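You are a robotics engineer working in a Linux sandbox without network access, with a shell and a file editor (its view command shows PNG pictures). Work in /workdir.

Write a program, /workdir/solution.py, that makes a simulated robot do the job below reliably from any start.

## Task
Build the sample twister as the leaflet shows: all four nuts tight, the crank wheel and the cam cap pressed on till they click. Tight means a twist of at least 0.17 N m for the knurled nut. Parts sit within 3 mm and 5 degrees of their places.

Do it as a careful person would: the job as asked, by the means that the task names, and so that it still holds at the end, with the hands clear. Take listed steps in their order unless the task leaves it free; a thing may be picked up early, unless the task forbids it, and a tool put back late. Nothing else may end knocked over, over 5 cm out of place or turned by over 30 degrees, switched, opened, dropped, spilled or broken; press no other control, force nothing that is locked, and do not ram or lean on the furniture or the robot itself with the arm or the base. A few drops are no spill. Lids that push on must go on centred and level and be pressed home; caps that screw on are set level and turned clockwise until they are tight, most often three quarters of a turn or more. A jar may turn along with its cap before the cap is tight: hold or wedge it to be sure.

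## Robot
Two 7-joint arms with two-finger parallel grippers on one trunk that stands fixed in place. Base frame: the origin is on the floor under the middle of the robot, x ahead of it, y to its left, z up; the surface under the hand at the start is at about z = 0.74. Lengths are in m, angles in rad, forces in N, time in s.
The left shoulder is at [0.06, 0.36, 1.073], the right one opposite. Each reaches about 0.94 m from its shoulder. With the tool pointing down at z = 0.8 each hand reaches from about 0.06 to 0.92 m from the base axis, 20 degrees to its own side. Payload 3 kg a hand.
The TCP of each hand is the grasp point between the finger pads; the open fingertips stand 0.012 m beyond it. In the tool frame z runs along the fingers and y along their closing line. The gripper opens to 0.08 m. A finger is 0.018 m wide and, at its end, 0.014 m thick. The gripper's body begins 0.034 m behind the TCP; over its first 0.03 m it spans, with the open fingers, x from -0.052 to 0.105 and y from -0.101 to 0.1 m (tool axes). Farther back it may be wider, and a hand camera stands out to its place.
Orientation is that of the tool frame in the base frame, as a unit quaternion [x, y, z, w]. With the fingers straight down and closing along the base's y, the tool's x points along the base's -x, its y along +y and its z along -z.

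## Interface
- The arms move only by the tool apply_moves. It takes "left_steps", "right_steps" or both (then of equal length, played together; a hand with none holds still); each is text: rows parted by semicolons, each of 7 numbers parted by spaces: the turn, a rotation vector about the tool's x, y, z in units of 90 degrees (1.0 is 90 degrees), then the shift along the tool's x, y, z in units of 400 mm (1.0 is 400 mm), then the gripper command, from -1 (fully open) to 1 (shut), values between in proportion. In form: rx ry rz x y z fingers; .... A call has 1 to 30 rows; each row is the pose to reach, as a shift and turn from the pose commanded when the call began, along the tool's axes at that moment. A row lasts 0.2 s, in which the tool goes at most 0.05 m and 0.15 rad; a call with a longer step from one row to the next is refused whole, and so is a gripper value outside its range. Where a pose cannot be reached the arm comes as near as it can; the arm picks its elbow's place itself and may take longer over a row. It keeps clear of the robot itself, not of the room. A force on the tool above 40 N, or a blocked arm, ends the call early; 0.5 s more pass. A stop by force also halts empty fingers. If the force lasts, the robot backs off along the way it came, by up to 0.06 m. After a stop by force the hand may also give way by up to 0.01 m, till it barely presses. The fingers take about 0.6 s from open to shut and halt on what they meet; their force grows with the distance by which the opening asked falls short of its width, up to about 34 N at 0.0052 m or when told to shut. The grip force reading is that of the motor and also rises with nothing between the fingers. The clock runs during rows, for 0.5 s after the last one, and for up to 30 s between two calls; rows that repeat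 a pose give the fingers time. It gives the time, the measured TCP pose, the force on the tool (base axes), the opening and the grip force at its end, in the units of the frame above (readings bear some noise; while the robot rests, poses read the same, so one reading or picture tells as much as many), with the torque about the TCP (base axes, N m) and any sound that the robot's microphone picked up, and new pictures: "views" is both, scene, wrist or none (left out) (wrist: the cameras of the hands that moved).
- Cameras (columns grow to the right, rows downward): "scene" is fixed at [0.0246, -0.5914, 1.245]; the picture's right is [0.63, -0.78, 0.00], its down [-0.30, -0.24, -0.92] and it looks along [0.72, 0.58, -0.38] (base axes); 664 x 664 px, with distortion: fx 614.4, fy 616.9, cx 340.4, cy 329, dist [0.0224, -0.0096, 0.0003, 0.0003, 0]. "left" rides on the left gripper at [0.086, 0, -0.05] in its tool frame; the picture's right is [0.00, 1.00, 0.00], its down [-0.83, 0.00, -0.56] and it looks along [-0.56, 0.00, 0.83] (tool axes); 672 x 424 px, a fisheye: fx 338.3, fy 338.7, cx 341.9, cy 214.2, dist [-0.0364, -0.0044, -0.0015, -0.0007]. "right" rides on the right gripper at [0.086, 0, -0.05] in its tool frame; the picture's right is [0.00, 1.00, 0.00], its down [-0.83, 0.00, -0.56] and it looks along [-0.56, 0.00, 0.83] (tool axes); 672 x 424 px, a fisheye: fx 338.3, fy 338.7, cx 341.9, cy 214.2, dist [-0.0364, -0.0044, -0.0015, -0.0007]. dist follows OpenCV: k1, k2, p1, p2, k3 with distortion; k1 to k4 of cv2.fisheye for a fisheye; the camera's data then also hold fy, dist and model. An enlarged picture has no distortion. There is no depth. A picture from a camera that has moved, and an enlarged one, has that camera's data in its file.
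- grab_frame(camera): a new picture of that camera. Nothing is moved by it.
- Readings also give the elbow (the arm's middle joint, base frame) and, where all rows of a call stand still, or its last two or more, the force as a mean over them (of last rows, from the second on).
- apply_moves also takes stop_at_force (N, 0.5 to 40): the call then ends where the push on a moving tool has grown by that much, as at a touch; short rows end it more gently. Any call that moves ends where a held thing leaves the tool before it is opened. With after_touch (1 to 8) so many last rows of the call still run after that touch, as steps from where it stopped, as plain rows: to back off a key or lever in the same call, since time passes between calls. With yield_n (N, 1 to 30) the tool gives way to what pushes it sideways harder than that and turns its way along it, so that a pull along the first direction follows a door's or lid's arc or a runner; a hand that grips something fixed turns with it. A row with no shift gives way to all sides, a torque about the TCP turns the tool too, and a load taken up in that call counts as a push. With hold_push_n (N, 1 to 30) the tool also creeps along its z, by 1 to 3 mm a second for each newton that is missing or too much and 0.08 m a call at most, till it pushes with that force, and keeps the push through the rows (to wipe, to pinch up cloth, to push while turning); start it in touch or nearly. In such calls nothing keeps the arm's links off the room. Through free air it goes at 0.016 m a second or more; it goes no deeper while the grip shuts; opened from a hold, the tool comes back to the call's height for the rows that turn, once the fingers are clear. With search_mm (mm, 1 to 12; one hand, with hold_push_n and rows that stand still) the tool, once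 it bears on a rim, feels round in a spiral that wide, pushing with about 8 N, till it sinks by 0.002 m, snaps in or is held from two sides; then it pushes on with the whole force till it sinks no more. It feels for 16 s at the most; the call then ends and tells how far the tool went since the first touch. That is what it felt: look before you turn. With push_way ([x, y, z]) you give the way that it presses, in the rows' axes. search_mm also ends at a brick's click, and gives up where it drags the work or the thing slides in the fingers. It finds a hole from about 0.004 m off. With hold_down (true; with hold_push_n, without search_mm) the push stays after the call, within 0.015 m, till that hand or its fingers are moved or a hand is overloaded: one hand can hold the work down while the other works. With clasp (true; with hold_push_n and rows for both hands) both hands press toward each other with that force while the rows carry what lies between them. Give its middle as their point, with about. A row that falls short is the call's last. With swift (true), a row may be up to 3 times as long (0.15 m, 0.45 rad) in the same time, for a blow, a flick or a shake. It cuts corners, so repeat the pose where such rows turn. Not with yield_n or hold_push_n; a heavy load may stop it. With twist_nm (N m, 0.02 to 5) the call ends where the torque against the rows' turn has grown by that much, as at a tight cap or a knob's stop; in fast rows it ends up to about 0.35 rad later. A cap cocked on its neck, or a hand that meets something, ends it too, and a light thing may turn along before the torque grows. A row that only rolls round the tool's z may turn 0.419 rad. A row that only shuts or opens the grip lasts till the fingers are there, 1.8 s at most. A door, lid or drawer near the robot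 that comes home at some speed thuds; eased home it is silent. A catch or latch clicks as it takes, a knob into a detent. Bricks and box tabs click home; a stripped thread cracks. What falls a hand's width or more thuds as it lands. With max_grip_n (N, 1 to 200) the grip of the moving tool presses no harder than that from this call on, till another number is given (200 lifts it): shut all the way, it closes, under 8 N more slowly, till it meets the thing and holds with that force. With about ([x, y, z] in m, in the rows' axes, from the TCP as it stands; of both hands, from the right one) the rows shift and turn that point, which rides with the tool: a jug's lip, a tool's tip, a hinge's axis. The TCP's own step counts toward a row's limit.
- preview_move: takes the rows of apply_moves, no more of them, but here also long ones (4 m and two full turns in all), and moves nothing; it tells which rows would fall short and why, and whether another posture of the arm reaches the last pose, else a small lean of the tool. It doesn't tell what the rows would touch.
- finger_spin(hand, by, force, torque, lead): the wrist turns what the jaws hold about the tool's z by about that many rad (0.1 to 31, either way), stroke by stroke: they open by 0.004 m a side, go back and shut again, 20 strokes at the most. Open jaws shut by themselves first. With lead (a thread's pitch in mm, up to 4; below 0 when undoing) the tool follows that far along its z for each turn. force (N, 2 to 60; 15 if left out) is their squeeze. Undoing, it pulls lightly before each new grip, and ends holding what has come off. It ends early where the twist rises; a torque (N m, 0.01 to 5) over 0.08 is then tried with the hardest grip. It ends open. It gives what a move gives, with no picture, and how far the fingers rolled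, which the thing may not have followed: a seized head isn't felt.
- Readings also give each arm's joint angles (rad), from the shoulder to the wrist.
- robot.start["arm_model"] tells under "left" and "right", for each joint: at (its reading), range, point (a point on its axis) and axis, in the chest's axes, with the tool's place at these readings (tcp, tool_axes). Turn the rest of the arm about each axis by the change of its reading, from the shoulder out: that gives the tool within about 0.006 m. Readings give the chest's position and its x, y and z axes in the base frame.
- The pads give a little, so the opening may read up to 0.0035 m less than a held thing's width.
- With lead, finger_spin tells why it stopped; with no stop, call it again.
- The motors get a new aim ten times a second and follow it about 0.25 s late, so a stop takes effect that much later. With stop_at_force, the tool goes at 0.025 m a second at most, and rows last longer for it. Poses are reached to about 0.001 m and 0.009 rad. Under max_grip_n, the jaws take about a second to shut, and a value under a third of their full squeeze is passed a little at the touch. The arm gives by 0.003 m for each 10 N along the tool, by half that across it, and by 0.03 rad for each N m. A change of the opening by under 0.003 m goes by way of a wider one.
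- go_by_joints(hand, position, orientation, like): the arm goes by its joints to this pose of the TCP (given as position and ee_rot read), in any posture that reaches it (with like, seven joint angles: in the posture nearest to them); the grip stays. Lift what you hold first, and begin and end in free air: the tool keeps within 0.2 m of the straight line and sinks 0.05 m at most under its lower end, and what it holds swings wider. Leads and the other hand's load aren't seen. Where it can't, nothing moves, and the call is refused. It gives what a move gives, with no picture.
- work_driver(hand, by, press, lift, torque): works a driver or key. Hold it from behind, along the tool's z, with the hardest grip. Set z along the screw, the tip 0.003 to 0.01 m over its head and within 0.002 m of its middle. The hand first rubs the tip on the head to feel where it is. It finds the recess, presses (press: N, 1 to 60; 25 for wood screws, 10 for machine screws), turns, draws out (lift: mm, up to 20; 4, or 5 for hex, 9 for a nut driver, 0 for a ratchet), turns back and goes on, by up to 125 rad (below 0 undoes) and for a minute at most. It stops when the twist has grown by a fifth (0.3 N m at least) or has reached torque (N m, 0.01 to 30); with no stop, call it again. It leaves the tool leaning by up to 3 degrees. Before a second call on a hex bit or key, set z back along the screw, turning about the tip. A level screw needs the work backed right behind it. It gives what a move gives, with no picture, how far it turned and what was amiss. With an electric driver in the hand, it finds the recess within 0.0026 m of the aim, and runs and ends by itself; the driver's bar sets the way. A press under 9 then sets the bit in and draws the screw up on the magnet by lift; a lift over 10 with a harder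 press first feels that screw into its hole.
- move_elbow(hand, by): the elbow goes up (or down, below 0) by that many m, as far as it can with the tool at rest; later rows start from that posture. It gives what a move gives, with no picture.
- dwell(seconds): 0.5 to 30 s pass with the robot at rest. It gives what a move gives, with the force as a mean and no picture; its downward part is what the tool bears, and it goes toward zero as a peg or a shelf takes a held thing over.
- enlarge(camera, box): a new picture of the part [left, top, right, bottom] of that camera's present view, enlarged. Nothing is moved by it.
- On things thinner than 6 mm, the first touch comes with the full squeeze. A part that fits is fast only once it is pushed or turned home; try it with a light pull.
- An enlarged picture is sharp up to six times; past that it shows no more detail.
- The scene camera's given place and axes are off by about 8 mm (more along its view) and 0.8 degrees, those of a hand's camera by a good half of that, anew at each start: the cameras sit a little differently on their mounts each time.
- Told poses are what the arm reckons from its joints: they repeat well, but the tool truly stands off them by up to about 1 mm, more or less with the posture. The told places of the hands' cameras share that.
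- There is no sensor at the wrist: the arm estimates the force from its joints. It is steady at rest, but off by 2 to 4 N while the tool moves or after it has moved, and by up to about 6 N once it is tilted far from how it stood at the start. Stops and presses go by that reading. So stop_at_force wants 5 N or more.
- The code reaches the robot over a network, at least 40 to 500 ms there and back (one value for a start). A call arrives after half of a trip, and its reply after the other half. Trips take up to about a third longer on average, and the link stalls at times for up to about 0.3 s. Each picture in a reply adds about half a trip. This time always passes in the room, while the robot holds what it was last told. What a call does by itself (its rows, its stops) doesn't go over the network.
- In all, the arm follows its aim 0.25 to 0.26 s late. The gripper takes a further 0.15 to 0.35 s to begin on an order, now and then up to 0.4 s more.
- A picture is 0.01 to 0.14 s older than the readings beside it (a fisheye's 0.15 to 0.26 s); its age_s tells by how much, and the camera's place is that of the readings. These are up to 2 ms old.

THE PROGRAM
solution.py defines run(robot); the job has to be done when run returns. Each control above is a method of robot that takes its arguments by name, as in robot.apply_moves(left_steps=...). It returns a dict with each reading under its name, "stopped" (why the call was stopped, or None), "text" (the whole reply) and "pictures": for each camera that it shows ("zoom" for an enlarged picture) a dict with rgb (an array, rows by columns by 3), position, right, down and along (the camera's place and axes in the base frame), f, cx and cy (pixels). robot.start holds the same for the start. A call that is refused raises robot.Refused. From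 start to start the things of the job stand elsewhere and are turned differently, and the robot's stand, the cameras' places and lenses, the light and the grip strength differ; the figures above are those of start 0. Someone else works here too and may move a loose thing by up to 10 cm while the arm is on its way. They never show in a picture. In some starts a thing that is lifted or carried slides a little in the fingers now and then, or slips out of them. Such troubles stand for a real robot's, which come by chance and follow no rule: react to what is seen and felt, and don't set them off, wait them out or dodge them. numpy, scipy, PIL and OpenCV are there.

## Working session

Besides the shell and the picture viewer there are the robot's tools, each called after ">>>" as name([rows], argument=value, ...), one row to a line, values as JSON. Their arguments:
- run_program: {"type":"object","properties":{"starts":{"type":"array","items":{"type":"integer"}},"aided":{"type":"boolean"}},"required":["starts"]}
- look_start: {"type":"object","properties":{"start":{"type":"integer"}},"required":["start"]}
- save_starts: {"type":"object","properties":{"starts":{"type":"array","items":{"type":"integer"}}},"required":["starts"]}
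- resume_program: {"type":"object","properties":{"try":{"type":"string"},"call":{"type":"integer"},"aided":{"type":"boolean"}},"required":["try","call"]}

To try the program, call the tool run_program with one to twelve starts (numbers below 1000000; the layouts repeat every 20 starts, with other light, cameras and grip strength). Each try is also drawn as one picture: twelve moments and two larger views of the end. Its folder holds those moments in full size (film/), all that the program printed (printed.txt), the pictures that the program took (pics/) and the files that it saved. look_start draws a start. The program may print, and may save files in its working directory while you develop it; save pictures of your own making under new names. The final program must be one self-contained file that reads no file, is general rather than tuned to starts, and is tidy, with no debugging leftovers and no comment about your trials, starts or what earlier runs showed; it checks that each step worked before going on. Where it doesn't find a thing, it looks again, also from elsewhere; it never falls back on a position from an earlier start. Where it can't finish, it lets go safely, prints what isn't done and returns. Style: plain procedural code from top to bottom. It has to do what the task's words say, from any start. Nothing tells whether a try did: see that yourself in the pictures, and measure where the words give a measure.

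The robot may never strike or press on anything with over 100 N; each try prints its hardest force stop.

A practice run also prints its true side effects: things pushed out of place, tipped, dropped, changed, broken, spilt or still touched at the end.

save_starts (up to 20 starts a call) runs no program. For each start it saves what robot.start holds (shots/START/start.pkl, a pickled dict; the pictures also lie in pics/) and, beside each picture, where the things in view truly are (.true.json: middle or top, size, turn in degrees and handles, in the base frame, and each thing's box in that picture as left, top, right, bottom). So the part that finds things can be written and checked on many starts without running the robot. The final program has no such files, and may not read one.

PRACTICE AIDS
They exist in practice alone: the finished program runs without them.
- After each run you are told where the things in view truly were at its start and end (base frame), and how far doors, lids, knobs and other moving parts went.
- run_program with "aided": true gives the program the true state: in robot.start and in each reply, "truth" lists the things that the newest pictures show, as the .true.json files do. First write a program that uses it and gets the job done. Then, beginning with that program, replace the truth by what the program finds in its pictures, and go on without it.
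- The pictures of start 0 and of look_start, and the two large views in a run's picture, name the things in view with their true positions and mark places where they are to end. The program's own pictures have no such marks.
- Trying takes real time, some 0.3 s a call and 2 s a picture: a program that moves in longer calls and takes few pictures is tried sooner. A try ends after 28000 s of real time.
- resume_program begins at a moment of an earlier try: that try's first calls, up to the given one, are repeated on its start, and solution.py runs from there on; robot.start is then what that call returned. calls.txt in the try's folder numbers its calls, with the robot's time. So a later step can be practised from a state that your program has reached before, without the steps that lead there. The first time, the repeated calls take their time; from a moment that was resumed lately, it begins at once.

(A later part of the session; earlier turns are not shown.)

```bash
cd /workdir && ls -la . src dev && wc -l src/*.py && cat src/a_base.py
```

```text
.:
total 72
drwxr-xr-x  9 agent agent  4096 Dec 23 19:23 .
drwxr-xr-x 22 root  root   4096 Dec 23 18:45 ..
drwxr-xr-x  2 agent agent  4096 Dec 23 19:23 __pycache__
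drwxr-xr-x  2 agent agent  4096 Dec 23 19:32 dev
drwxr-xr-x  2 agent agent  4096 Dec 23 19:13 pics
drwxr-xr-x 17 agent agent  4096 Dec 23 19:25 runs
drwxr-xr-x 22 agent agent  4096 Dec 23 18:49 shots
-rw-r--r--  1 agent agent 32152 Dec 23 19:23 solution.py
drwxr-xr-x  2 agent agent  4096 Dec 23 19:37 src
drwxr-xr-x  3 agent agent  4096 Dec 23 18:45 start0

dev:
total 72
drwxr-xr-x 2 agent agent 4096 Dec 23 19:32 .
drwxr-xr-x 9 agent agent 4096 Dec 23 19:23 ..
-rwxr-xr-x 1 agent agent  232 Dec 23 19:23 build.sh
-rw-r--r-- 1 agent agent 6406 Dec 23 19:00 dims.json
-rw-r--r-- 1 agent agent 7344 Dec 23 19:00 dims.py
-rw-r--r-- 1 agent agent  777 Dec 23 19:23 exp.py
-rw-r--r-- 1 agent agent 4253 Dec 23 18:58 geo.py
-rw-r--r-- 1 agent agent 1031 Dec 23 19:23 hooks.py
-rw-r--r-- 1 agent agent 4226 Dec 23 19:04 lib0.py
-rw-r--r-- 1 agent agent 4631 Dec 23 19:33 off.py
-rw-r--r-- 1 agent agent  800 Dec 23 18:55 sheet.py
-rw-r--r-- 1 agent agent  928 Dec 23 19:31 t.py
-rw-r--r-- 1 agent agent 1016 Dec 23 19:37 t2.py

src:
total 60
drwxr-xr-x 2 agent agent  4096 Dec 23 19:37 .
drwxr-xr-x 9 agent agent  4096 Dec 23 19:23 ..
-rw-r--r-- 1 agent agent 11291 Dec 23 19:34 a_base.py
-rw-r--r-- 1 agent agent  2322 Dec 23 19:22 b_motion.py
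-rw-r--r-- 1 agent agent 16366 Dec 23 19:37 c_vision.py
-rw-r--r-- 1 agent agent  9189 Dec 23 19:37 d_find.py
-rw-r--r-- 1 agent agent  4152 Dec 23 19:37 e_bed.py
  256 src/a_base.py
   68 src/b_motion.py
  320 src/c_vision.py
  207 src/d_find.py
   91 src/e_bed.py
  942 total
"""Builds the sample twister. Lengths are in mm, angles in degrees, poses are 4 x 4 matrices."""
import cv2
import numpy as np
from numpy.linalg import inv, norm
from scipy.spatial.transform import Rotation

HANDS = ("left", "right")
SIDE = {"left": 1, "right": -1}
TABLE = 740.0            # height of the bench top
BOARD = 9.0              # thickness of the boards that the parts lie on
FINGERTIP = 12.0         # the fingertips stand this far beyond the TCP
X, Y, Z = np.eye(3)

state = {}               # the robot, its last readings and all that has been seen of the bench


# ---------------------------------------------------------------- geometry

def pose(place=(0, 0, 0), turn=None):
    T = np.eye(4)
    T[:3, 3] = place
    if turn is not None:
        T[:3, :3] = turn
    return T


def rot(axis, angle):
    return Rotation.from_euler(axis, angle, degrees=True).as_matrix()


def from_vector(v):
    return pose(v[:3], Rotation.from_rotvec(v[3:], degrees=True).as_matrix())


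def to_vector(T):
    return np.r_[T[:3, 3], Rotation.from_matrix(T[:3, :3]).as_rotvec(degrees=True)]


def carry_points(T, points):
    return np.asarray(points, float) @ T[:3, :3].T + T[:3, 3]


def raised(T, height):
    return pose((0, 0, height)) @ T


def wrap(angle):
    return (angle + 180) % 360 - 180


def yaw_of(T):
    return np.degrees(np.arctan2(T[1, 0] - T[0, 1], T[0, 0] + T[1, 1]))


def hand_pose(place, yaw=0, lean=0):
    """Fingers down. At yaw 0 they close along y with the camera at -x; lean points them to +x."""
    return pose(place, rot("z", yaw) @ rot("y", -lean) @ np.diag([-1.0, 1, -1]))


def hand_yaw(T):
    return np.degrees(np.arctan2(-T[0, 1], T[1, 1]))


# ---------------------------------------------------------------- shapes of the parts
# A shape is a list of (form, a, b, radius). Boxes, whose edges are rounded by the radius, and rods
# are solid and show all their edges. A core is a box without edges, a tube is a rod that shows
# only its flanks, and lines and rims are edges alone.

def piece(form, a, b, radius=0.0):
    return [(form, np.array(a, float), np.array(b, float), radius)]


def box(x0, x1, y0, y1, z0, z1, form="box", rounding=0.5):
    return piece(form, (x0, y0, z0), (x1, y1, z1), rounding)


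def post(x, y, z0, z1, radius, form="rod"):
    return piece(form, (x, y, z0), (x, y, z1), radius)


def axle(x0, x1, radius, z=0, form="rod"):
    return piece(form, (x0, 0, z), (x1, 0, z), radius)


def rim(x, y, z, radius, axis=Z):
    return piece("rim", (x, y, z), axis, radius)


def lines(*points):
    return [p for a, b in zip(points, points[1:]) for p in piece("line", a, b)]


def bearing_half(height, notch_z, notch_way):
    """A bar with two stud holes and a half-round seat in its top (-1) or bottom (1)."""
    arc = [(13.4 * np.cos(a), notch_z + notch_way * 13.4 * np.sin(a)) for a in np.linspace(0, np.pi, 11)]
    flat_z = height - notch_z
    profile = [(42, notch_z)] + arc + [(-42, notch_z), (-42, flat_z), (42, flat_z), (42, notch_z)]
    shape = box(-10, 10, -42, 42, *sorted((flat_z, notch_z + notch_way * 13.3)), "core")
    for s in (-1, 1):
        shape += box(-10, 10, *sorted((13.3 * s, 42 * s)), 0, height, "core")
        shape += lines(*[(10 * s, y, z) for y, z in profile])
        shape += rim(0, 30 * s, height, 3.4) + rim(0, 30 * s, 0, 3.4)
        for y, z in ((42, 0), (42, height), (13.3, notch_z)):
            shape += lines((-10, y * s, z), (10, y * s, z))
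    return shape


def coil(way):
    """The outer edge of the spring's last turn at one of its ends."""
    return lines(*[(way * (17.2 - 4.6 * a / np.pi / 2), -way * 9.3 * np.sin(a), -9.3 * np.cos(a))
                   for a in np.linspace(0, 2 * np.pi, 15)])


HOOK = [(-65, 0, 0), (-80, 0, 0), (-85, 4.6, 0), (-90, 1, 0), (-87.5, -5, 0)]
STUDS = [(x, y) for x in (60, 125) for y in (30, -30)]
STUD_TOP = 96.0
DECK = 16.0              # top of the bed's plate

SHAPES = {
    "bed": box(-145, 145, -52, 52, 0, DECK, rounding=1.5) + box(-139, -131, -48.4, 26.2, DECK, 26)
    + box(-131, -53.2, -48.4, -40.7, DECK, 26) + box(-131, -53.2, 18.6, 26.2, DECK, 26)
    + box(-17.2, -5.7, -14.5, 14.5, DECK, 39)
    + box(-53.3, -17.2, -14.5, -10.8, DECK, 23) + box(-53.3, -17.2, 10.8, 14.5, DECK, 23)
    + [p for x, y in STUDS for p in post(x, y, DECK, 95, 3, "tube") + rim(x, y, STUD_TOP, 1.9)],
    "block": bearing_half(44, 44, -1),
    "cover": bearing_half(22, 0, 1),
    "shaft": axle(-64.9, 62.2, 7) + axle(62.2, 76.9, 3.4)
    + [p for a, b in zip(HOOK, HOOK[1:]) for p in piece("tube", a, b, 1.25)]
    + [p for s in (-1, 1) for p in axle(*sorted((24.5 * s, 40.7 * s)), 13) + rim(41.8 * s, 0, 0, 12, X)
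       + axle(*sorted((19.1 * s, 20.8 * s)), 15.45) + rim(17.9 * s, 0, 0, 14.2, X)],
    "nut": post(0, 0, 5.5, 14.7, 12.2) + post(0, 0, 0, 5.5, 7, "tube") + rim(0, 0, 15.5, 3.3),
    "wheel": axle(0, 12.5, 29.05) + axle(12.5, 17.3, 7.1) + axle(12.5, 43.5, 4.9, z=-20)
    + rim(0, 0, 0, 4.2, X),
    "slide": box(-37.5, 37.5, -29, 29, 0, 36, rounding=1.0) + box(-30, 37.2, 11.5, 28.8, 35.5, 51.2)
    + box(-30.3, 30.3, -6.6, -3.7, 35.5, 38.5)
    + box(-30.3, -26.1, -2, 11.5, 35.5, 40.7) + box(26.1, 30.3, -2, 11.5, 35.5, 40.7)
    + post(0, -18.6, 35.5, 39.1, 9) + post(0, -18.6, 39.1, 64, 4) + rim(0, -18.6, 65.4, 2.8),
    "spring": axle(-12.6, 12.6, 9.6, form="tube") + coil(-1) + coil(1),
    "jaw": box(-25, 25, -6.5, 6.5, 0, 16),
    "lever": post(0, 0, 0, 13.4, 15) + rim(0, 0, 13.4, 4.3) + rim(0, 0, 0, 4.3)
    + piece("tube", (0, -15, 7), (0, -26, 7), 4.5) + piece("rod", (0, -26.1, 7), (0, -66.4, 7), 7),
    "cap": post(0, 0, 0, 13.5, 8.95) + rim(0, 0, 15.6, 7),
}

# The colour of each part, points inside it that show that colour, and the turn about its own z
# after which it looks the same (0 for any turn).
LOOKS = {
    "bed": ("blue", [(x, y, 14) for x in (-100, -30, 20, 90, 135) for y in (-25, 0, 38)], 360),
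    "block": ("grey", [(x, y, 43) for x in (-5, 5) for y in (-38, -20, 20, 38)], 180),
    "cover": ("grey", [(x, y, 21) for x in (-5, 5) for y in (-38, -15, 15, 38)], 180),
    "shaft": ("grey", [(x, 0, 2) for x in (-56, -33, -8, 0, 8, 33, 54)]
              + [(x, y, 0) for x in (66, 70, 74) for y in (-2.2, 2.2)], 360),
    "nut": ("brass", [(6, 0, 11), (-6, 0, 11), (0, 6, 11), (0, -6, 11)], 0),
    "wheel": ("red", [(6, y, z) for y in (-16, 0, 16) for z in (0, 16)], 360),
    "slide": ("blue", [(x, y, 25) for x in (-30, -18, 18, 30) for y in (-24, -16)], 360),
    "spring": ("dark", [(x, y, 0) for x in (-10, 0, 10) for y in (-4, 4)], 180),
    "jaw": ("brass", [(x, 0, 9) for x in (-20, -10, 0, 10, 20)], 180),
    "lever": ("grey", [(9, 0, 12), (-9, 0, 12), (0, 9, 12), (0, -33, 8), (0, -46, 8), (0, -59, 8)], 360),
    "cap": ("dark", [(4, 0, 9), (-4, 0, 9), (0, 4, 9), (0, -4, 9)], 0),
}
AXIS_HEIGHT = {"shaft": 15.5, "wheel": 29.1, "spring": 9.6}    # these have their origin on their axis

# Log(red / green) and log(blue / green) of the materials, in a picture that is balanced for white.
TINTS = {"green": (-0.15, -0.135), "wood": (0.15, -0.32), "brass": (0.24, -0.8), "red": (0.65, -0.1),
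         "blue": (-0.22, 0.18), "grey": (0.03, -0.05)}


def finger_shape(opening):
    shape = []
    for s in (-1, 1):
        for half, thickness, z0, z1 in ((9, 15, -6, FINGERTIP), (10, 21, -14, -5), (11, 28, -40, -13)):
            shape += box(-half, half, *sorted((s * opening / 2, s * (opening / 2 + thickness))), z0, z1, "core")
    return shape


def gripper_shape(opening):
    """The fingers, the body, the box on its back and the camera, in the tool frame."""
    return (finger_shape(opening) + box(-22, 22, -102, 102, -150, -34, "core")
            + box(-52, -21, -17, 17, -150, -40, "core") + box(66, 106, -19, 19, -150, -33, "core"))


def outline(shape, eye, spacing):
    """Points on the edges of a shape as seen from eye, and the edges' directions there."""
    points, ways = [], []

    def add_line(a, b):
        length = norm(b - a)
        count = max(1, int(length / spacing))
        share = 0.5 + ((np.arange(count) + 0.5) / count - 0.5) * max(0.5, 1 - 1.5 / length)
        points.append(a + share[:, None] * (b - a))
        ways.append(np.tile((b - a) / length, (count, 1)))

    def add_circle(centre, axis, radius):
        u = np.cross(axis, Z if abs(axis[2]) < 0.9 else X)
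        v = np.cross(axis, u)
        angle = np.linspace(0, 2 * np.pi, max(12, int(6.3 * radius / spacing)), endpoint=False)[:, None]
        points.append(centre + radius * (np.cos(angle) * u + np.sin(angle) * v))
        ways.append(np.cos(angle) * v - np.sin(angle) * u)

    for form, a, b, radius in shape:
        if form == "line":
            add_line(a, b)
        elif form == "rim":
            add_circle(a, b, radius)
        elif form == "box":
            for i, j, k in ((0, 1, 2), (1, 2, 0), (2, 0, 1)):
                for signs in ((-1, -1), (-1, 1), (1, -1), (1, 1)):
                    inner = ((a + b) / 2)[[j, k]] + signs * ((b - a)[[j, k]] / 2 - radius)
                    facing = signs * (eye[[j, k]] - inner)
                    if facing.max() > 0:
                        out = abs(facing[::-1]) if facing.min() < 0 else np.ones(2)
                        start, end = a.copy(), b.copy()
                        start[[j, k]] = end[[j, k]] = inner + radius * (signs * out) / norm(out)
                        add_line(start, end)
        elif form in ("rod", "tube"):
            axis = (b - a) / norm(b - a)
            out = eye - a - axis * ((eye - a) @ axis)
            if norm(out) > radius:
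                cos = radius / norm(out)
                out = out / norm(out)
                for s in (-1, 1):
                    flank = radius * (cos * out + s * np.sqrt(1 - cos ** 2) * np.cross(axis, out))
                    add_line(a + flank, b + flank)
            if form == "rod":
                add_circle(a, axis, radius)
                add_circle(b, axis, radius)
    return np.vstack(points), np.vstack(ways)


def hidden(shape, points, eye, skin=0.25):
    """Which points the solids of a shape hide from eye; skin shrinks the solids."""
    rays = eye - points
    lengths = norm(rays, axis=1)
    rays = rays / lengths[:, None] + 1e-9
    covered = np.zeros(len(points), bool)
    for form, a, b, radius in shape:
        if form in ("box", "core"):
            shrink = skin + 0.3 * radius * (form == "box")
            t0, t1 = (a + shrink - points) / rays, (b - shrink - points) / rays
            enter, leave = np.minimum(t0, t1).max(1), np.maximum(t0, t1).min(1)
        elif form in ("rod", "tube"):
            height = norm(b - a)
            axis = (b - a) / height
            along, speed = (points - a) @ axis, rays @ axis
            p, w = points - a - along[:, None] * axis, rays - speed[:, None] * axis
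            ww, pw = (w * w).sum(1) + 1e-12, (p * w).sum(1)
            root = np.sqrt(np.maximum(pw ** 2 - ww * ((p * p).sum(1) - (radius - skin) ** 2), 0))
            t0, t1 = (skin - along) / speed, (height - skin - along) / speed
            enter = np.maximum((-pw - root) / ww, np.minimum(t0, t1))
            leave = np.minimum((-pw + root) / ww, np.maximum(t0, t1))
        else:
            continue
        covered |= (leave > np.maximum(enter, 0)) & (enter < lengths)
    return covered
```

```bash
cd /workdir && cat src/b_motion.py src/c_vision.py
```

```text
# ---------------------------------------------------------------- moving the arms

def command(control, **arguments):
    """Calls one of the robot's controls and keeps the readings that it returns."""
    reply = getattr(state["robot"], control)(**arguments)
    state["readings"].update(reply)
    return reply


def tool(hand):
    readings = state["readings"]
    return pose(np.array(readings[hand + "_position"]) * 1000,
                Rotation.from_quat(readings[hand + "_ee_rot"]).as_matrix())


def opening(hand):
    return state["readings"][hand + "_grip_width"] * 1000


def force(hand):
    return np.array(state["readings"][hand + "_force"])


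def path_rows(start, goals, step, turn):
    rows = []
    for goal in goals:
        change = to_vector(inv(start) @ goal)
        count = max(1, int(np.ceil(max(norm(change[:3]) / step, norm(change[3:]) / turn))))
        rows += [start @ from_vector(change * (i + 1) / count) for i in range(count)]
        start = goal
    return rows


def rows_text(hand, start, rows):
    fingers = 1 - state["fingers"][hand] / 40
    changes = [to_vector(inv(start) @ row) for row in rows]
    return "; ".join(" ".join(f"{v:.6f}" for v in (*c[3:] / 90, *c[:3] / 400, fingers)) for c in changes)


def move(hand, *goals, step=45.0, turn=8.0, rest=0, **options):
    """Leads the TCP through the goals, step mm and turn degrees a row. Tells why it stopped early."""
    start = tool(hand)
    rows = path_rows(start, goals, step, turn)
    rows += rows[-1:] * rest
    for first in range(0, len(rows), 30):
        batch = rows[first:first + 30]
        reply = command("apply_moves", **{hand + "_steps": rows_text(hand, start, batch)}, **options)
        if reply["stopped"]:
            return reply["stopped"]
        start = batch[-1]
    return None


def set_fingers(hand, width, **options):
    """Opens the fingers to a width, or shuts them with 0, and returns the width that they reach."""
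    state["fingers"][hand] = min(width, 80)
    move(hand, tool(hand), **options)
    return opening(hand)


def within_reach(hand, T):
    shoulder = np.array([60, 360 * SIDE[hand], 1073])
    to_wrist = carry_points(T, (0, 0, -210)) - shoulder
    along = to_wrist @ T[:3, 2]
    across = norm(to_wrist - along * T[:3, 2])
    return np.hypot(along, across - 88) < 709


# ---------------------------------------------------------------- pictures

CAMERA = pose((86, 0, -50), np.c_[Y, (-0.8275, 0, -0.5615), (-0.5615, 0, 0.8275)])   # in the tool frame


def project(lens, points):
    """Pixels of points that are given in the camera's frame."""
    if lens.get("model") == "fisheye":
        off_axis = np.hypot(points[..., 0], points[..., 1]) + 1e-9
        angle = np.arctan2(off_axis, points[..., 2])
        scale = angle * np.polyval([*lens["dist"][::-1], 1], angle ** 2) / off_axis
    else:
        scale = 1 / np.maximum(points[..., 2], 1e-3)
    return np.stack([lens["cx"] + lens["f"] * scale * points[..., 0],
                     lens["cy"] + lens.get("fy", lens["f"]) * scale * points[..., 1]], -1)


def take_picture(hand, centre=None, radius=None):
    """The whole view of a hand's camera, or an enlargement of the ball round centre."""
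    if centre is None:
        picture = state["robot"].grab_frame(camera=hand)["pictures"][hand]
    else:
        lens = state["lens"][hand]
        point = carry_points(inv(tool(hand) @ CAMERA @ state["mount"][hand]), centre)
        size = np.array(lens["rgb"].shape[1::-1])
        half = np.clip(lens["f"] * radius / norm(point), 56, size[1] / 2)
        middle = np.clip(project(lens, point), half, size - half)
        corners = [int(v) for v in (*(middle - half), *(middle + half))]
        picture = state["robot"].enlarge(camera=hand, box=corners)["pictures"]["zoom"]
    axes = Rotation.from_matrix(np.c_[picture["right"], picture["down"], picture["along"]]).as_matrix()
    return dict(picture, hand=hand, told=pose(np.array(picture["position"]) * 1000, axes),
                tool=tool(hand), opening=opening(hand), shift=np.zeros(3), cache={})


def camera_pose(picture):
    return pose(picture["shift"]) @ picture["told"] @ state["mount"][picture["hand"]]


def pixels_of(picture, points):
    return project(picture, carry_points(inv(camera_pose(picture)), points))


def sample(image, pixels):
    """Image values at pixels of shape (rows, columns, 2); zero outside of the image."""
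    return cv2.remap(image, pixels.astype(np.float32), None, cv2.INTER_LINEAR)


def tints(picture):
    logs = np.log(cv2.GaussianBlur(picture["rgb"].astype(np.float32), (0, 0), 1.2) + 6)
    return np.dstack([logs[..., 0] - logs[..., 1], logs[..., 2] - logs[..., 1], logs[..., 1]])


def colour_mask(picture, colour):
    if "colours" not in picture["cache"]:
        balanced = tints(picture) - state["white"][picture["hand"]]
        nearest = np.argmin([norm(balanced[..., :2] - tint, axis=2) for tint in TINTS.values()], 0)
        masks = {name: nearest == i for i, name in enumerate(TINTS)}
        masks["dark"] = (masks["grey"] | (balanced[..., 2] < -0.9)) & (balanced[..., 2] < -0.25)
        free = np.ones(nearest.shape, np.uint8)
        for _, a, b, _ in finger_shape(picture["opening"]):
            corners = carry_points(picture["tool"], np.stack(np.meshgrid(*np.c_[a - 1, b + 1]), -1).reshape(8, 3))
            cv2.fillConvexPoly(free, cv2.convexHull(pixels_of(picture, corners).astype(np.int32)), 0)
        picture["cache"]["colours"] = {name: (mask * free).astype(np.float32) for name, mask in masks.items()}
    return picture["cache"]["colours"][colour]


def disc(radius):
    return cv2.getStructuringElement(cv2.MORPH_ELLIPSE, (2 * max(1, round(radius)) + 1,) * 2)


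def coil_gap(kind, scale):
    """Half the width, in pixels, of the gaps that are filled to make the spring look solid."""
    return round(2.2 * scale) if kind == "spring" else 0


def gradients(picture, blur, gap):
    """Slopes of the three colours along x and y, scaled so that 1 just stands out of the grain."""
    if (blur, gap) not in picture["cache"]:
        if gap:
            balanced = (tints(picture) - state["white"][picture["hand"]])[..., :2]
            unlike = np.maximum(norm(balanced - TINTS["grey"], axis=2), 0.05).astype(np.float32)
            image = np.dstack([100 * cv2.morphologyEx(unlike, cv2.MORPH_OPEN, disc(gap))] * 3)
        else:
            image = np.sqrt(picture["rgb"].astype(np.float32) + 4) * 16
        image = cv2.GaussianBlur(image, (0, 0), blur)
        gx, gy = (cv2.Sobel(image, cv2.CV_32F, *order) * blur / 8 for order in ((1, 0), (0, 1)))
        grain = max(1.2, 2.5 * np.median(np.sqrt((gx ** 2 + gy ** 2).sum(2))))
        picture["cache"][blur, gap] = gx / grain, gy / grain
    return picture["cache"][blur, gap]


# ---------------------------------------------------------------- fitting shapes to edges
# A thing is a dict with its kind, its pose, and its slack: how far a fit may shift and turn it
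# along its own axes.

ON_BENCH = np.array([6, 6, 0.2, 0.1, 0.1, 6])
FREE = np.array([4, 4, 4, 4, 4, 4.0])


def new_thing(kind, T, slack=ON_BENCH):
    return {"kind": kind, "pose": T, "slack": slack}


def visible_edges(thing, picture, others, spacing):
    """Edge points of a thing that the picture can show, with the edges' directions."""
    eye = camera_pose(picture)[:3, 3]
    own_eye = carry_points(inv(thing["pose"]), eye)
    points, ways = outline(SHAPES[thing["kind"]], own_eye, spacing)
    pixels = pixels_of(picture, carry_points(thing["pose"], points))
    inside = ((pixels > 6) & (pixels < np.array(picture["rgb"].shape[1::-1]) - 7)).all(1)
    points, ways = points[inside], ways[inside]
    shown = ~hidden(SHAPES[thing["kind"]], points, own_eye)
    screens = [(SHAPES[o["kind"]], o["pose"], -0.3) for o in others if o is not thing]
    for shape, T, skin in screens + [(finger_shape(picture["opening"]), picture["tool"], -1.0)]:
        shown &= ~hidden(shape, carry_points(inv(T) @ thing["pose"], points), carry_points(inv(T), eye), skin)
    return points[shown], ways[shown]


def match_edges(thing, picture, others, reach):
    """Looks across each edge point, reach mm to either side, for the three clearest edges."""
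    to_camera = inv(camera_pose(picture)) @ thing["pose"]
    points, ways = visible_edges(thing, picture, others, 1.5 if reach < 2 else 2.5)
    if len(points) < 5:
        return None
    seen = carry_points(to_camera, points)
    normals = np.cross(seen, ways @ to_camera[:3, :3].T)
    normals /= norm(normals, axis=1)[:, None] + 1e-9
    pixels = project(picture, seen)
    per_mm = (project(picture, seen + 0.1 * normals) - pixels) / 0.1
    scale = np.median(norm(per_mm, axis=1))
    reach = max(reach, 2.5 / scale)
    offsets = np.linspace(-reach, reach, 2 * int(np.clip(reach * scale, 5, 20)) + 1)
    across = (per_mm / (norm(per_mm, axis=1)[:, None] + 1e-9))[:, None, :]
    spots = pixels[:, None] + offsets[:, None] * per_mm[:, None]
    gap = coil_gap(thing["kind"], scale)
    blur = max(1.2 if reach * scale < 16 else 2.5, 0.3 * gap)
    gx, gy = (sample(g, spots) for g in gradients(picture, blur, gap))
    slope = norm(gx * across[..., :1] + gy * across[..., 1:], axis=2)
    slant = norm(gy * across[..., :1] - gx * across[..., 1:], axis=2)
    before, here, after = slope[:, :-2], slope[:, 1:-1], slope[:, 2:]
    clear = (here >= after) & (here > before) & (here > 1) & (here > 1.7 * slant[:, 1:-1])
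    between = 0.5 * (before - after) / np.minimum(before - 2 * here + after, -1e-6)
    found = offsets[1:-1] + np.clip(between, -0.5, 0.5) * (offsets[1] - offsets[0])
    strength = np.where(clear, np.sqrt(here), 0)
    best = np.argsort(-strength * np.exp(-(found / reach) ** 2), 1)[:, :3]
    own_normals = normals @ to_camera[:3, :3]
    return {"found": np.take_along_axis(found, best, 1), "strength": np.take_along_axis(strength, best, 1),
            "reach": reach, "scale": scale, "thing": thing, "picture": picture,
            "by_thing": np.c_[own_normals, np.radians(np.cross(points, own_normals))],
            "by_mount": -np.c_[normals, np.radians(np.cross(seen, normals))],
            "by_shift": -normals @ camera_pose(picture)[:3, :3].T}


def edge_support(matches):
    """The share of a thing's edges that lie where they should, in the least supported direction."""
    if not matches:
        return 0.0
    hits = np.concatenate([((abs(m["found"]) < max(0.55, 1.2 / m["scale"])) & (m["strength"] > 0)).any(1)
                           for m in matches])
    weights = np.vstack([m["by_thing"][:, :2] for m in matches]) ** 2
    return float(min((hits @ weights / (weights.sum(0) + 2)).min(), hits.mean()))


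def fit(things, pictures, others=(), reaches=(4, 2.5, 1.2, 0.7), wobble=0.0, calibrate=False):
    """Moves the things till their edges meet those in the pictures, and notes each one's support.

    Each picture may have been taken wobble mm from its told place. With calibrate the camera's
    seat on the hand is fitted too."""
    hand = pictures[0]["hand"]
    everything = list(things) + list(others)
    guesses = [inv(thing["pose"]) for thing in things]
    mount_slack = np.array([6, 6, 10, 0.6, 0.6, 0.6]) * calibrate
    slack = np.concatenate([t["slack"] for t in things] + [[wobble] * 3 * len(pictures), mount_slack])
    stiffness = 1 / (slack + 1e-4) ** 2
    for reach in reaches:
        rows, matches = [], []
        for i, thing in enumerate(things):
            for j, picture in enumerate(pictures):
                match = match_edges(thing, picture, everything, reach)
                if match:
                    row = np.zeros((len(match["found"]), len(slack)))
                    row[:, 6 * i:6 * i + 6] = match["by_thing"]
                    row[:, 6 * len(things) + 3 * j:][:, :3] = match["by_shift"]
                    row[:, -6:] = match["by_mount"]
                    rows.append(row)
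                    matches.append(match)
        if not matches:
            break
        J = np.vstack(rows)
        found, strength = (np.vstack([m[key] for m in matches]) for key in ("found", "strength"))
        spread = np.concatenate([np.full((len(m["found"]), 1), m["reach"]) for m in matches])
        moved = np.concatenate([to_vector(g @ t["pose"]) for g, t in zip(guesses, things)]
                               + [p["shift"] for p in pictures] + [to_vector(state["mount"][hand])])
        moved[-6:] *= calibrate
        change = np.zeros(len(slack))
        for share in (1, 0.7, 0.5, 0.4, 0.3, 0.3, 0.25, 0.25):
            near = 1 / (1 + ((found - (J @ change)[:, None]) / (share * spread)) ** 2) ** 2
            weights = 4 * near * near * strength / ((near * strength).sum(1, keepdims=True) + 1e-9)
            change = np.linalg.solve((J.T * weights.sum(1)) @ J + np.diag(stiffness),
                                     J.T @ (weights * found).sum(1) - stiffness * moved)
        for i, thing in enumerate(things):
            thing["pose"] = thing["pose"] @ from_vector(change[6 * i:6 * i + 6])
        for j, picture in enumerate(pictures):
            picture["shift"] = picture["shift"] + change[6 * len(things) + 3 * j:][:3]
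        if calibrate:
            state["mount"][hand] = state["mount"][hand] @ from_vector(change[-6:])
    for thing in things:
        matches = [match_edges(thing, picture, everything, 1.2) for picture in pictures]
        thing["support"] = edge_support([m for m in matches if m])


def colour_support(thing, picture, others=()):
    """The share of a thing's probe points that show its colour and that no other thing covers."""
    colour, probes, _ = LOOKS[thing["kind"]]
    probes, eye = carry_points(thing["pose"], probes), camera_pose(picture)[:3, 3]
    shown = sample(colour_mask(picture, colour), pixels_of(picture, probes)[None])[0]
    for other in others:
        to_other = inv(other["pose"])
        shown *= ~hidden(SHAPES[other["kind"]], carry_points(to_other, probes), carry_points(to_other, eye), -1)
    return float(shown.mean())


# ---------------------------------------------------------------- finding parts in a picture

def edge_maps(picture, kind, scale):
    """For eight directions: how clear an edge across that direction is within 1.5 mm of each pixel."""
    name = "edges", kind == "spring"
    if name not in picture["cache"]:
        gap = coil_gap(kind, scale)
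        gx, gy = gradients(picture, max(1.2, 0.3 * gap), gap)
        total = np.sqrt((gx ** 2 + gy ** 2).sum(2)) + 1e-6
        maps = []
        for angle in np.arange(8) * np.pi / 8:
            slope = norm(gx * np.float32(np.cos(angle)) + gy * np.float32(np.sin(angle)), axis=2)
            clear = np.clip(slope - 0.7, 0, 3) / 3 * (slope / total) ** 8
            maps.append(cv2.GaussianBlur(cv2.dilate(clear, disc(1.2 * scale)), (0, 0), 0.5 * scale))
        picture["cache"][name] = np.array(maps)
    return picture["cache"][name]


def edge_scores(kind, T, shifts, picture):
    """How well the edges of a part at pose T fit the picture after each of the shifts."""
    to_camera = inv(camera_pose(picture))
    centre = pose(shifts.mean(0)) @ T
    eye = carry_points(inv(centre), camera_pose(picture)[:3, 3])
    points, ways = outline(SHAPES[kind], eye, 10 if kind == "bed" else 4)
    shown = ~hidden(SHAPES[kind], points, eye)
    points, ways = points[shown], ways[shown]
    seen = carry_points(to_camera @ centre, points)
    run = project(picture, carry_points(to_camera @ centre, points + ways)) - project(picture, seen)
    direction = np.round(np.arctan2(run[:, 0], -run[:, 1]) / (np.pi / 8)).astype(int) % 8
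    maps = edge_maps(picture, kind, picture["f"] / norm(eye))
    pixels = project(picture, seen + ((shifts - shifts.mean(0)) @ to_camera[:3, :3].T)[:, None])
    pixels = np.clip(np.round(pixels), 0, np.array(maps.shape[:0:-1]) - 1).astype(int)
    return maps[direction, pixels[..., 1], pixels[..., 0]].mean(1)


def guess_poses(kind, lie, picture, centre, radius, count):
    """The likeliest poses of a part that rests as lie does (a pose above the origin of its support)."""
    colour, probes, period = LOOKS[kind]
    mask = colour_mask(picture, colour)
    steps = np.arange(-radius, radius + 1, 2.5)
    grid = np.stack(np.meshgrid(centre[0] + steps, centre[1] + steps), -1).reshape(-1, 2)
    grid = np.c_[grid, bench_height(grid)]
    probes = carry_points(lie, probes)
    span = norm(probes[:, :2], axis=1).max()
    if lie[2, 2] < 0.9:
        period = 360
    guesses = []
    for yaw in np.arange(0, max(period, 1), min(12, 190 / span)):
        turned = pose(turn=rot("z", yaw))
        spots, misses = grid, np.zeros(len(grid))
        for probe in carry_points(turned, probes):
            pixels = np.clip(pixels_of(picture, spots + probe), 0, np.array(mask.shape[::-1]) - 1).astype(int)
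            misses += 1 - mask[pixels[:, 1], pixels[:, 0]]
            keep = misses <= 0.3 * len(probes)
            spots, misses = spots[keep], misses[keep]
        tiles = (spots[:, :2] // 70) @ (1, 1000)
        for tile in np.unique(tiles):
            shifts = spots[tiles == tile]
            scores = edge_scores(kind, turned @ lie, shifts, picture) - 0.3 * misses[tiles == tile] / len(probes)
            for _ in range(3):
                best = scores.argmax()
                guesses.append((scores[best], pose(shifts[best]) @ turned @ lie))
                scores[norm(shifts - shifts[best], axis=1) < 12] = -1
    chosen = []
    for score, T in sorted(guesses, key=lambda guess: -guess[0]):
        if score > 0.15 and len(chosen) < count and not any(same_place(kind, T, c, 10, 25) for c in chosen):
            chosen.append(T)
    return chosen


def pose_error(kind, T, goal):
    """How far and by what angle a part is off a goal, apart from turns that do not change it."""
    change = inv(goal) @ T
    period = LOOKS[kind][2]
    if kind in AXIS_HEIGHT:
        cos = abs(change[0, 0]) if kind == "spring" else change[0, 0]
    elif period == 0:
        cos = change[2, 2]
    else:
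        cos = max((np.trace(change[:3, :3] @ rot("z", a)) - 1) / 2 for a in range(0, 360, period))
    return norm(change[:3, 3]), np.degrees(np.arccos(np.clip(cos, -1, 1)))


def same_place(kind, T, goal, distance, angle):
    off, turned = pose_error(kind, T, goal)
    return off < distance and turned < angle


def bench_height(points):
    """Height of the table or board under each point."""
    points = np.atleast_2d(points)[:, :2]
    heights = np.full(len(points), TABLE)
    for board in state["boards"]:
        local = carry_points(inv(board["pose"]), np.c_[points, np.zeros(len(points))])
        heights[(abs(local[:, :2]) < board["half"]).all(1)] = TABLE + BOARD
    return heights
```

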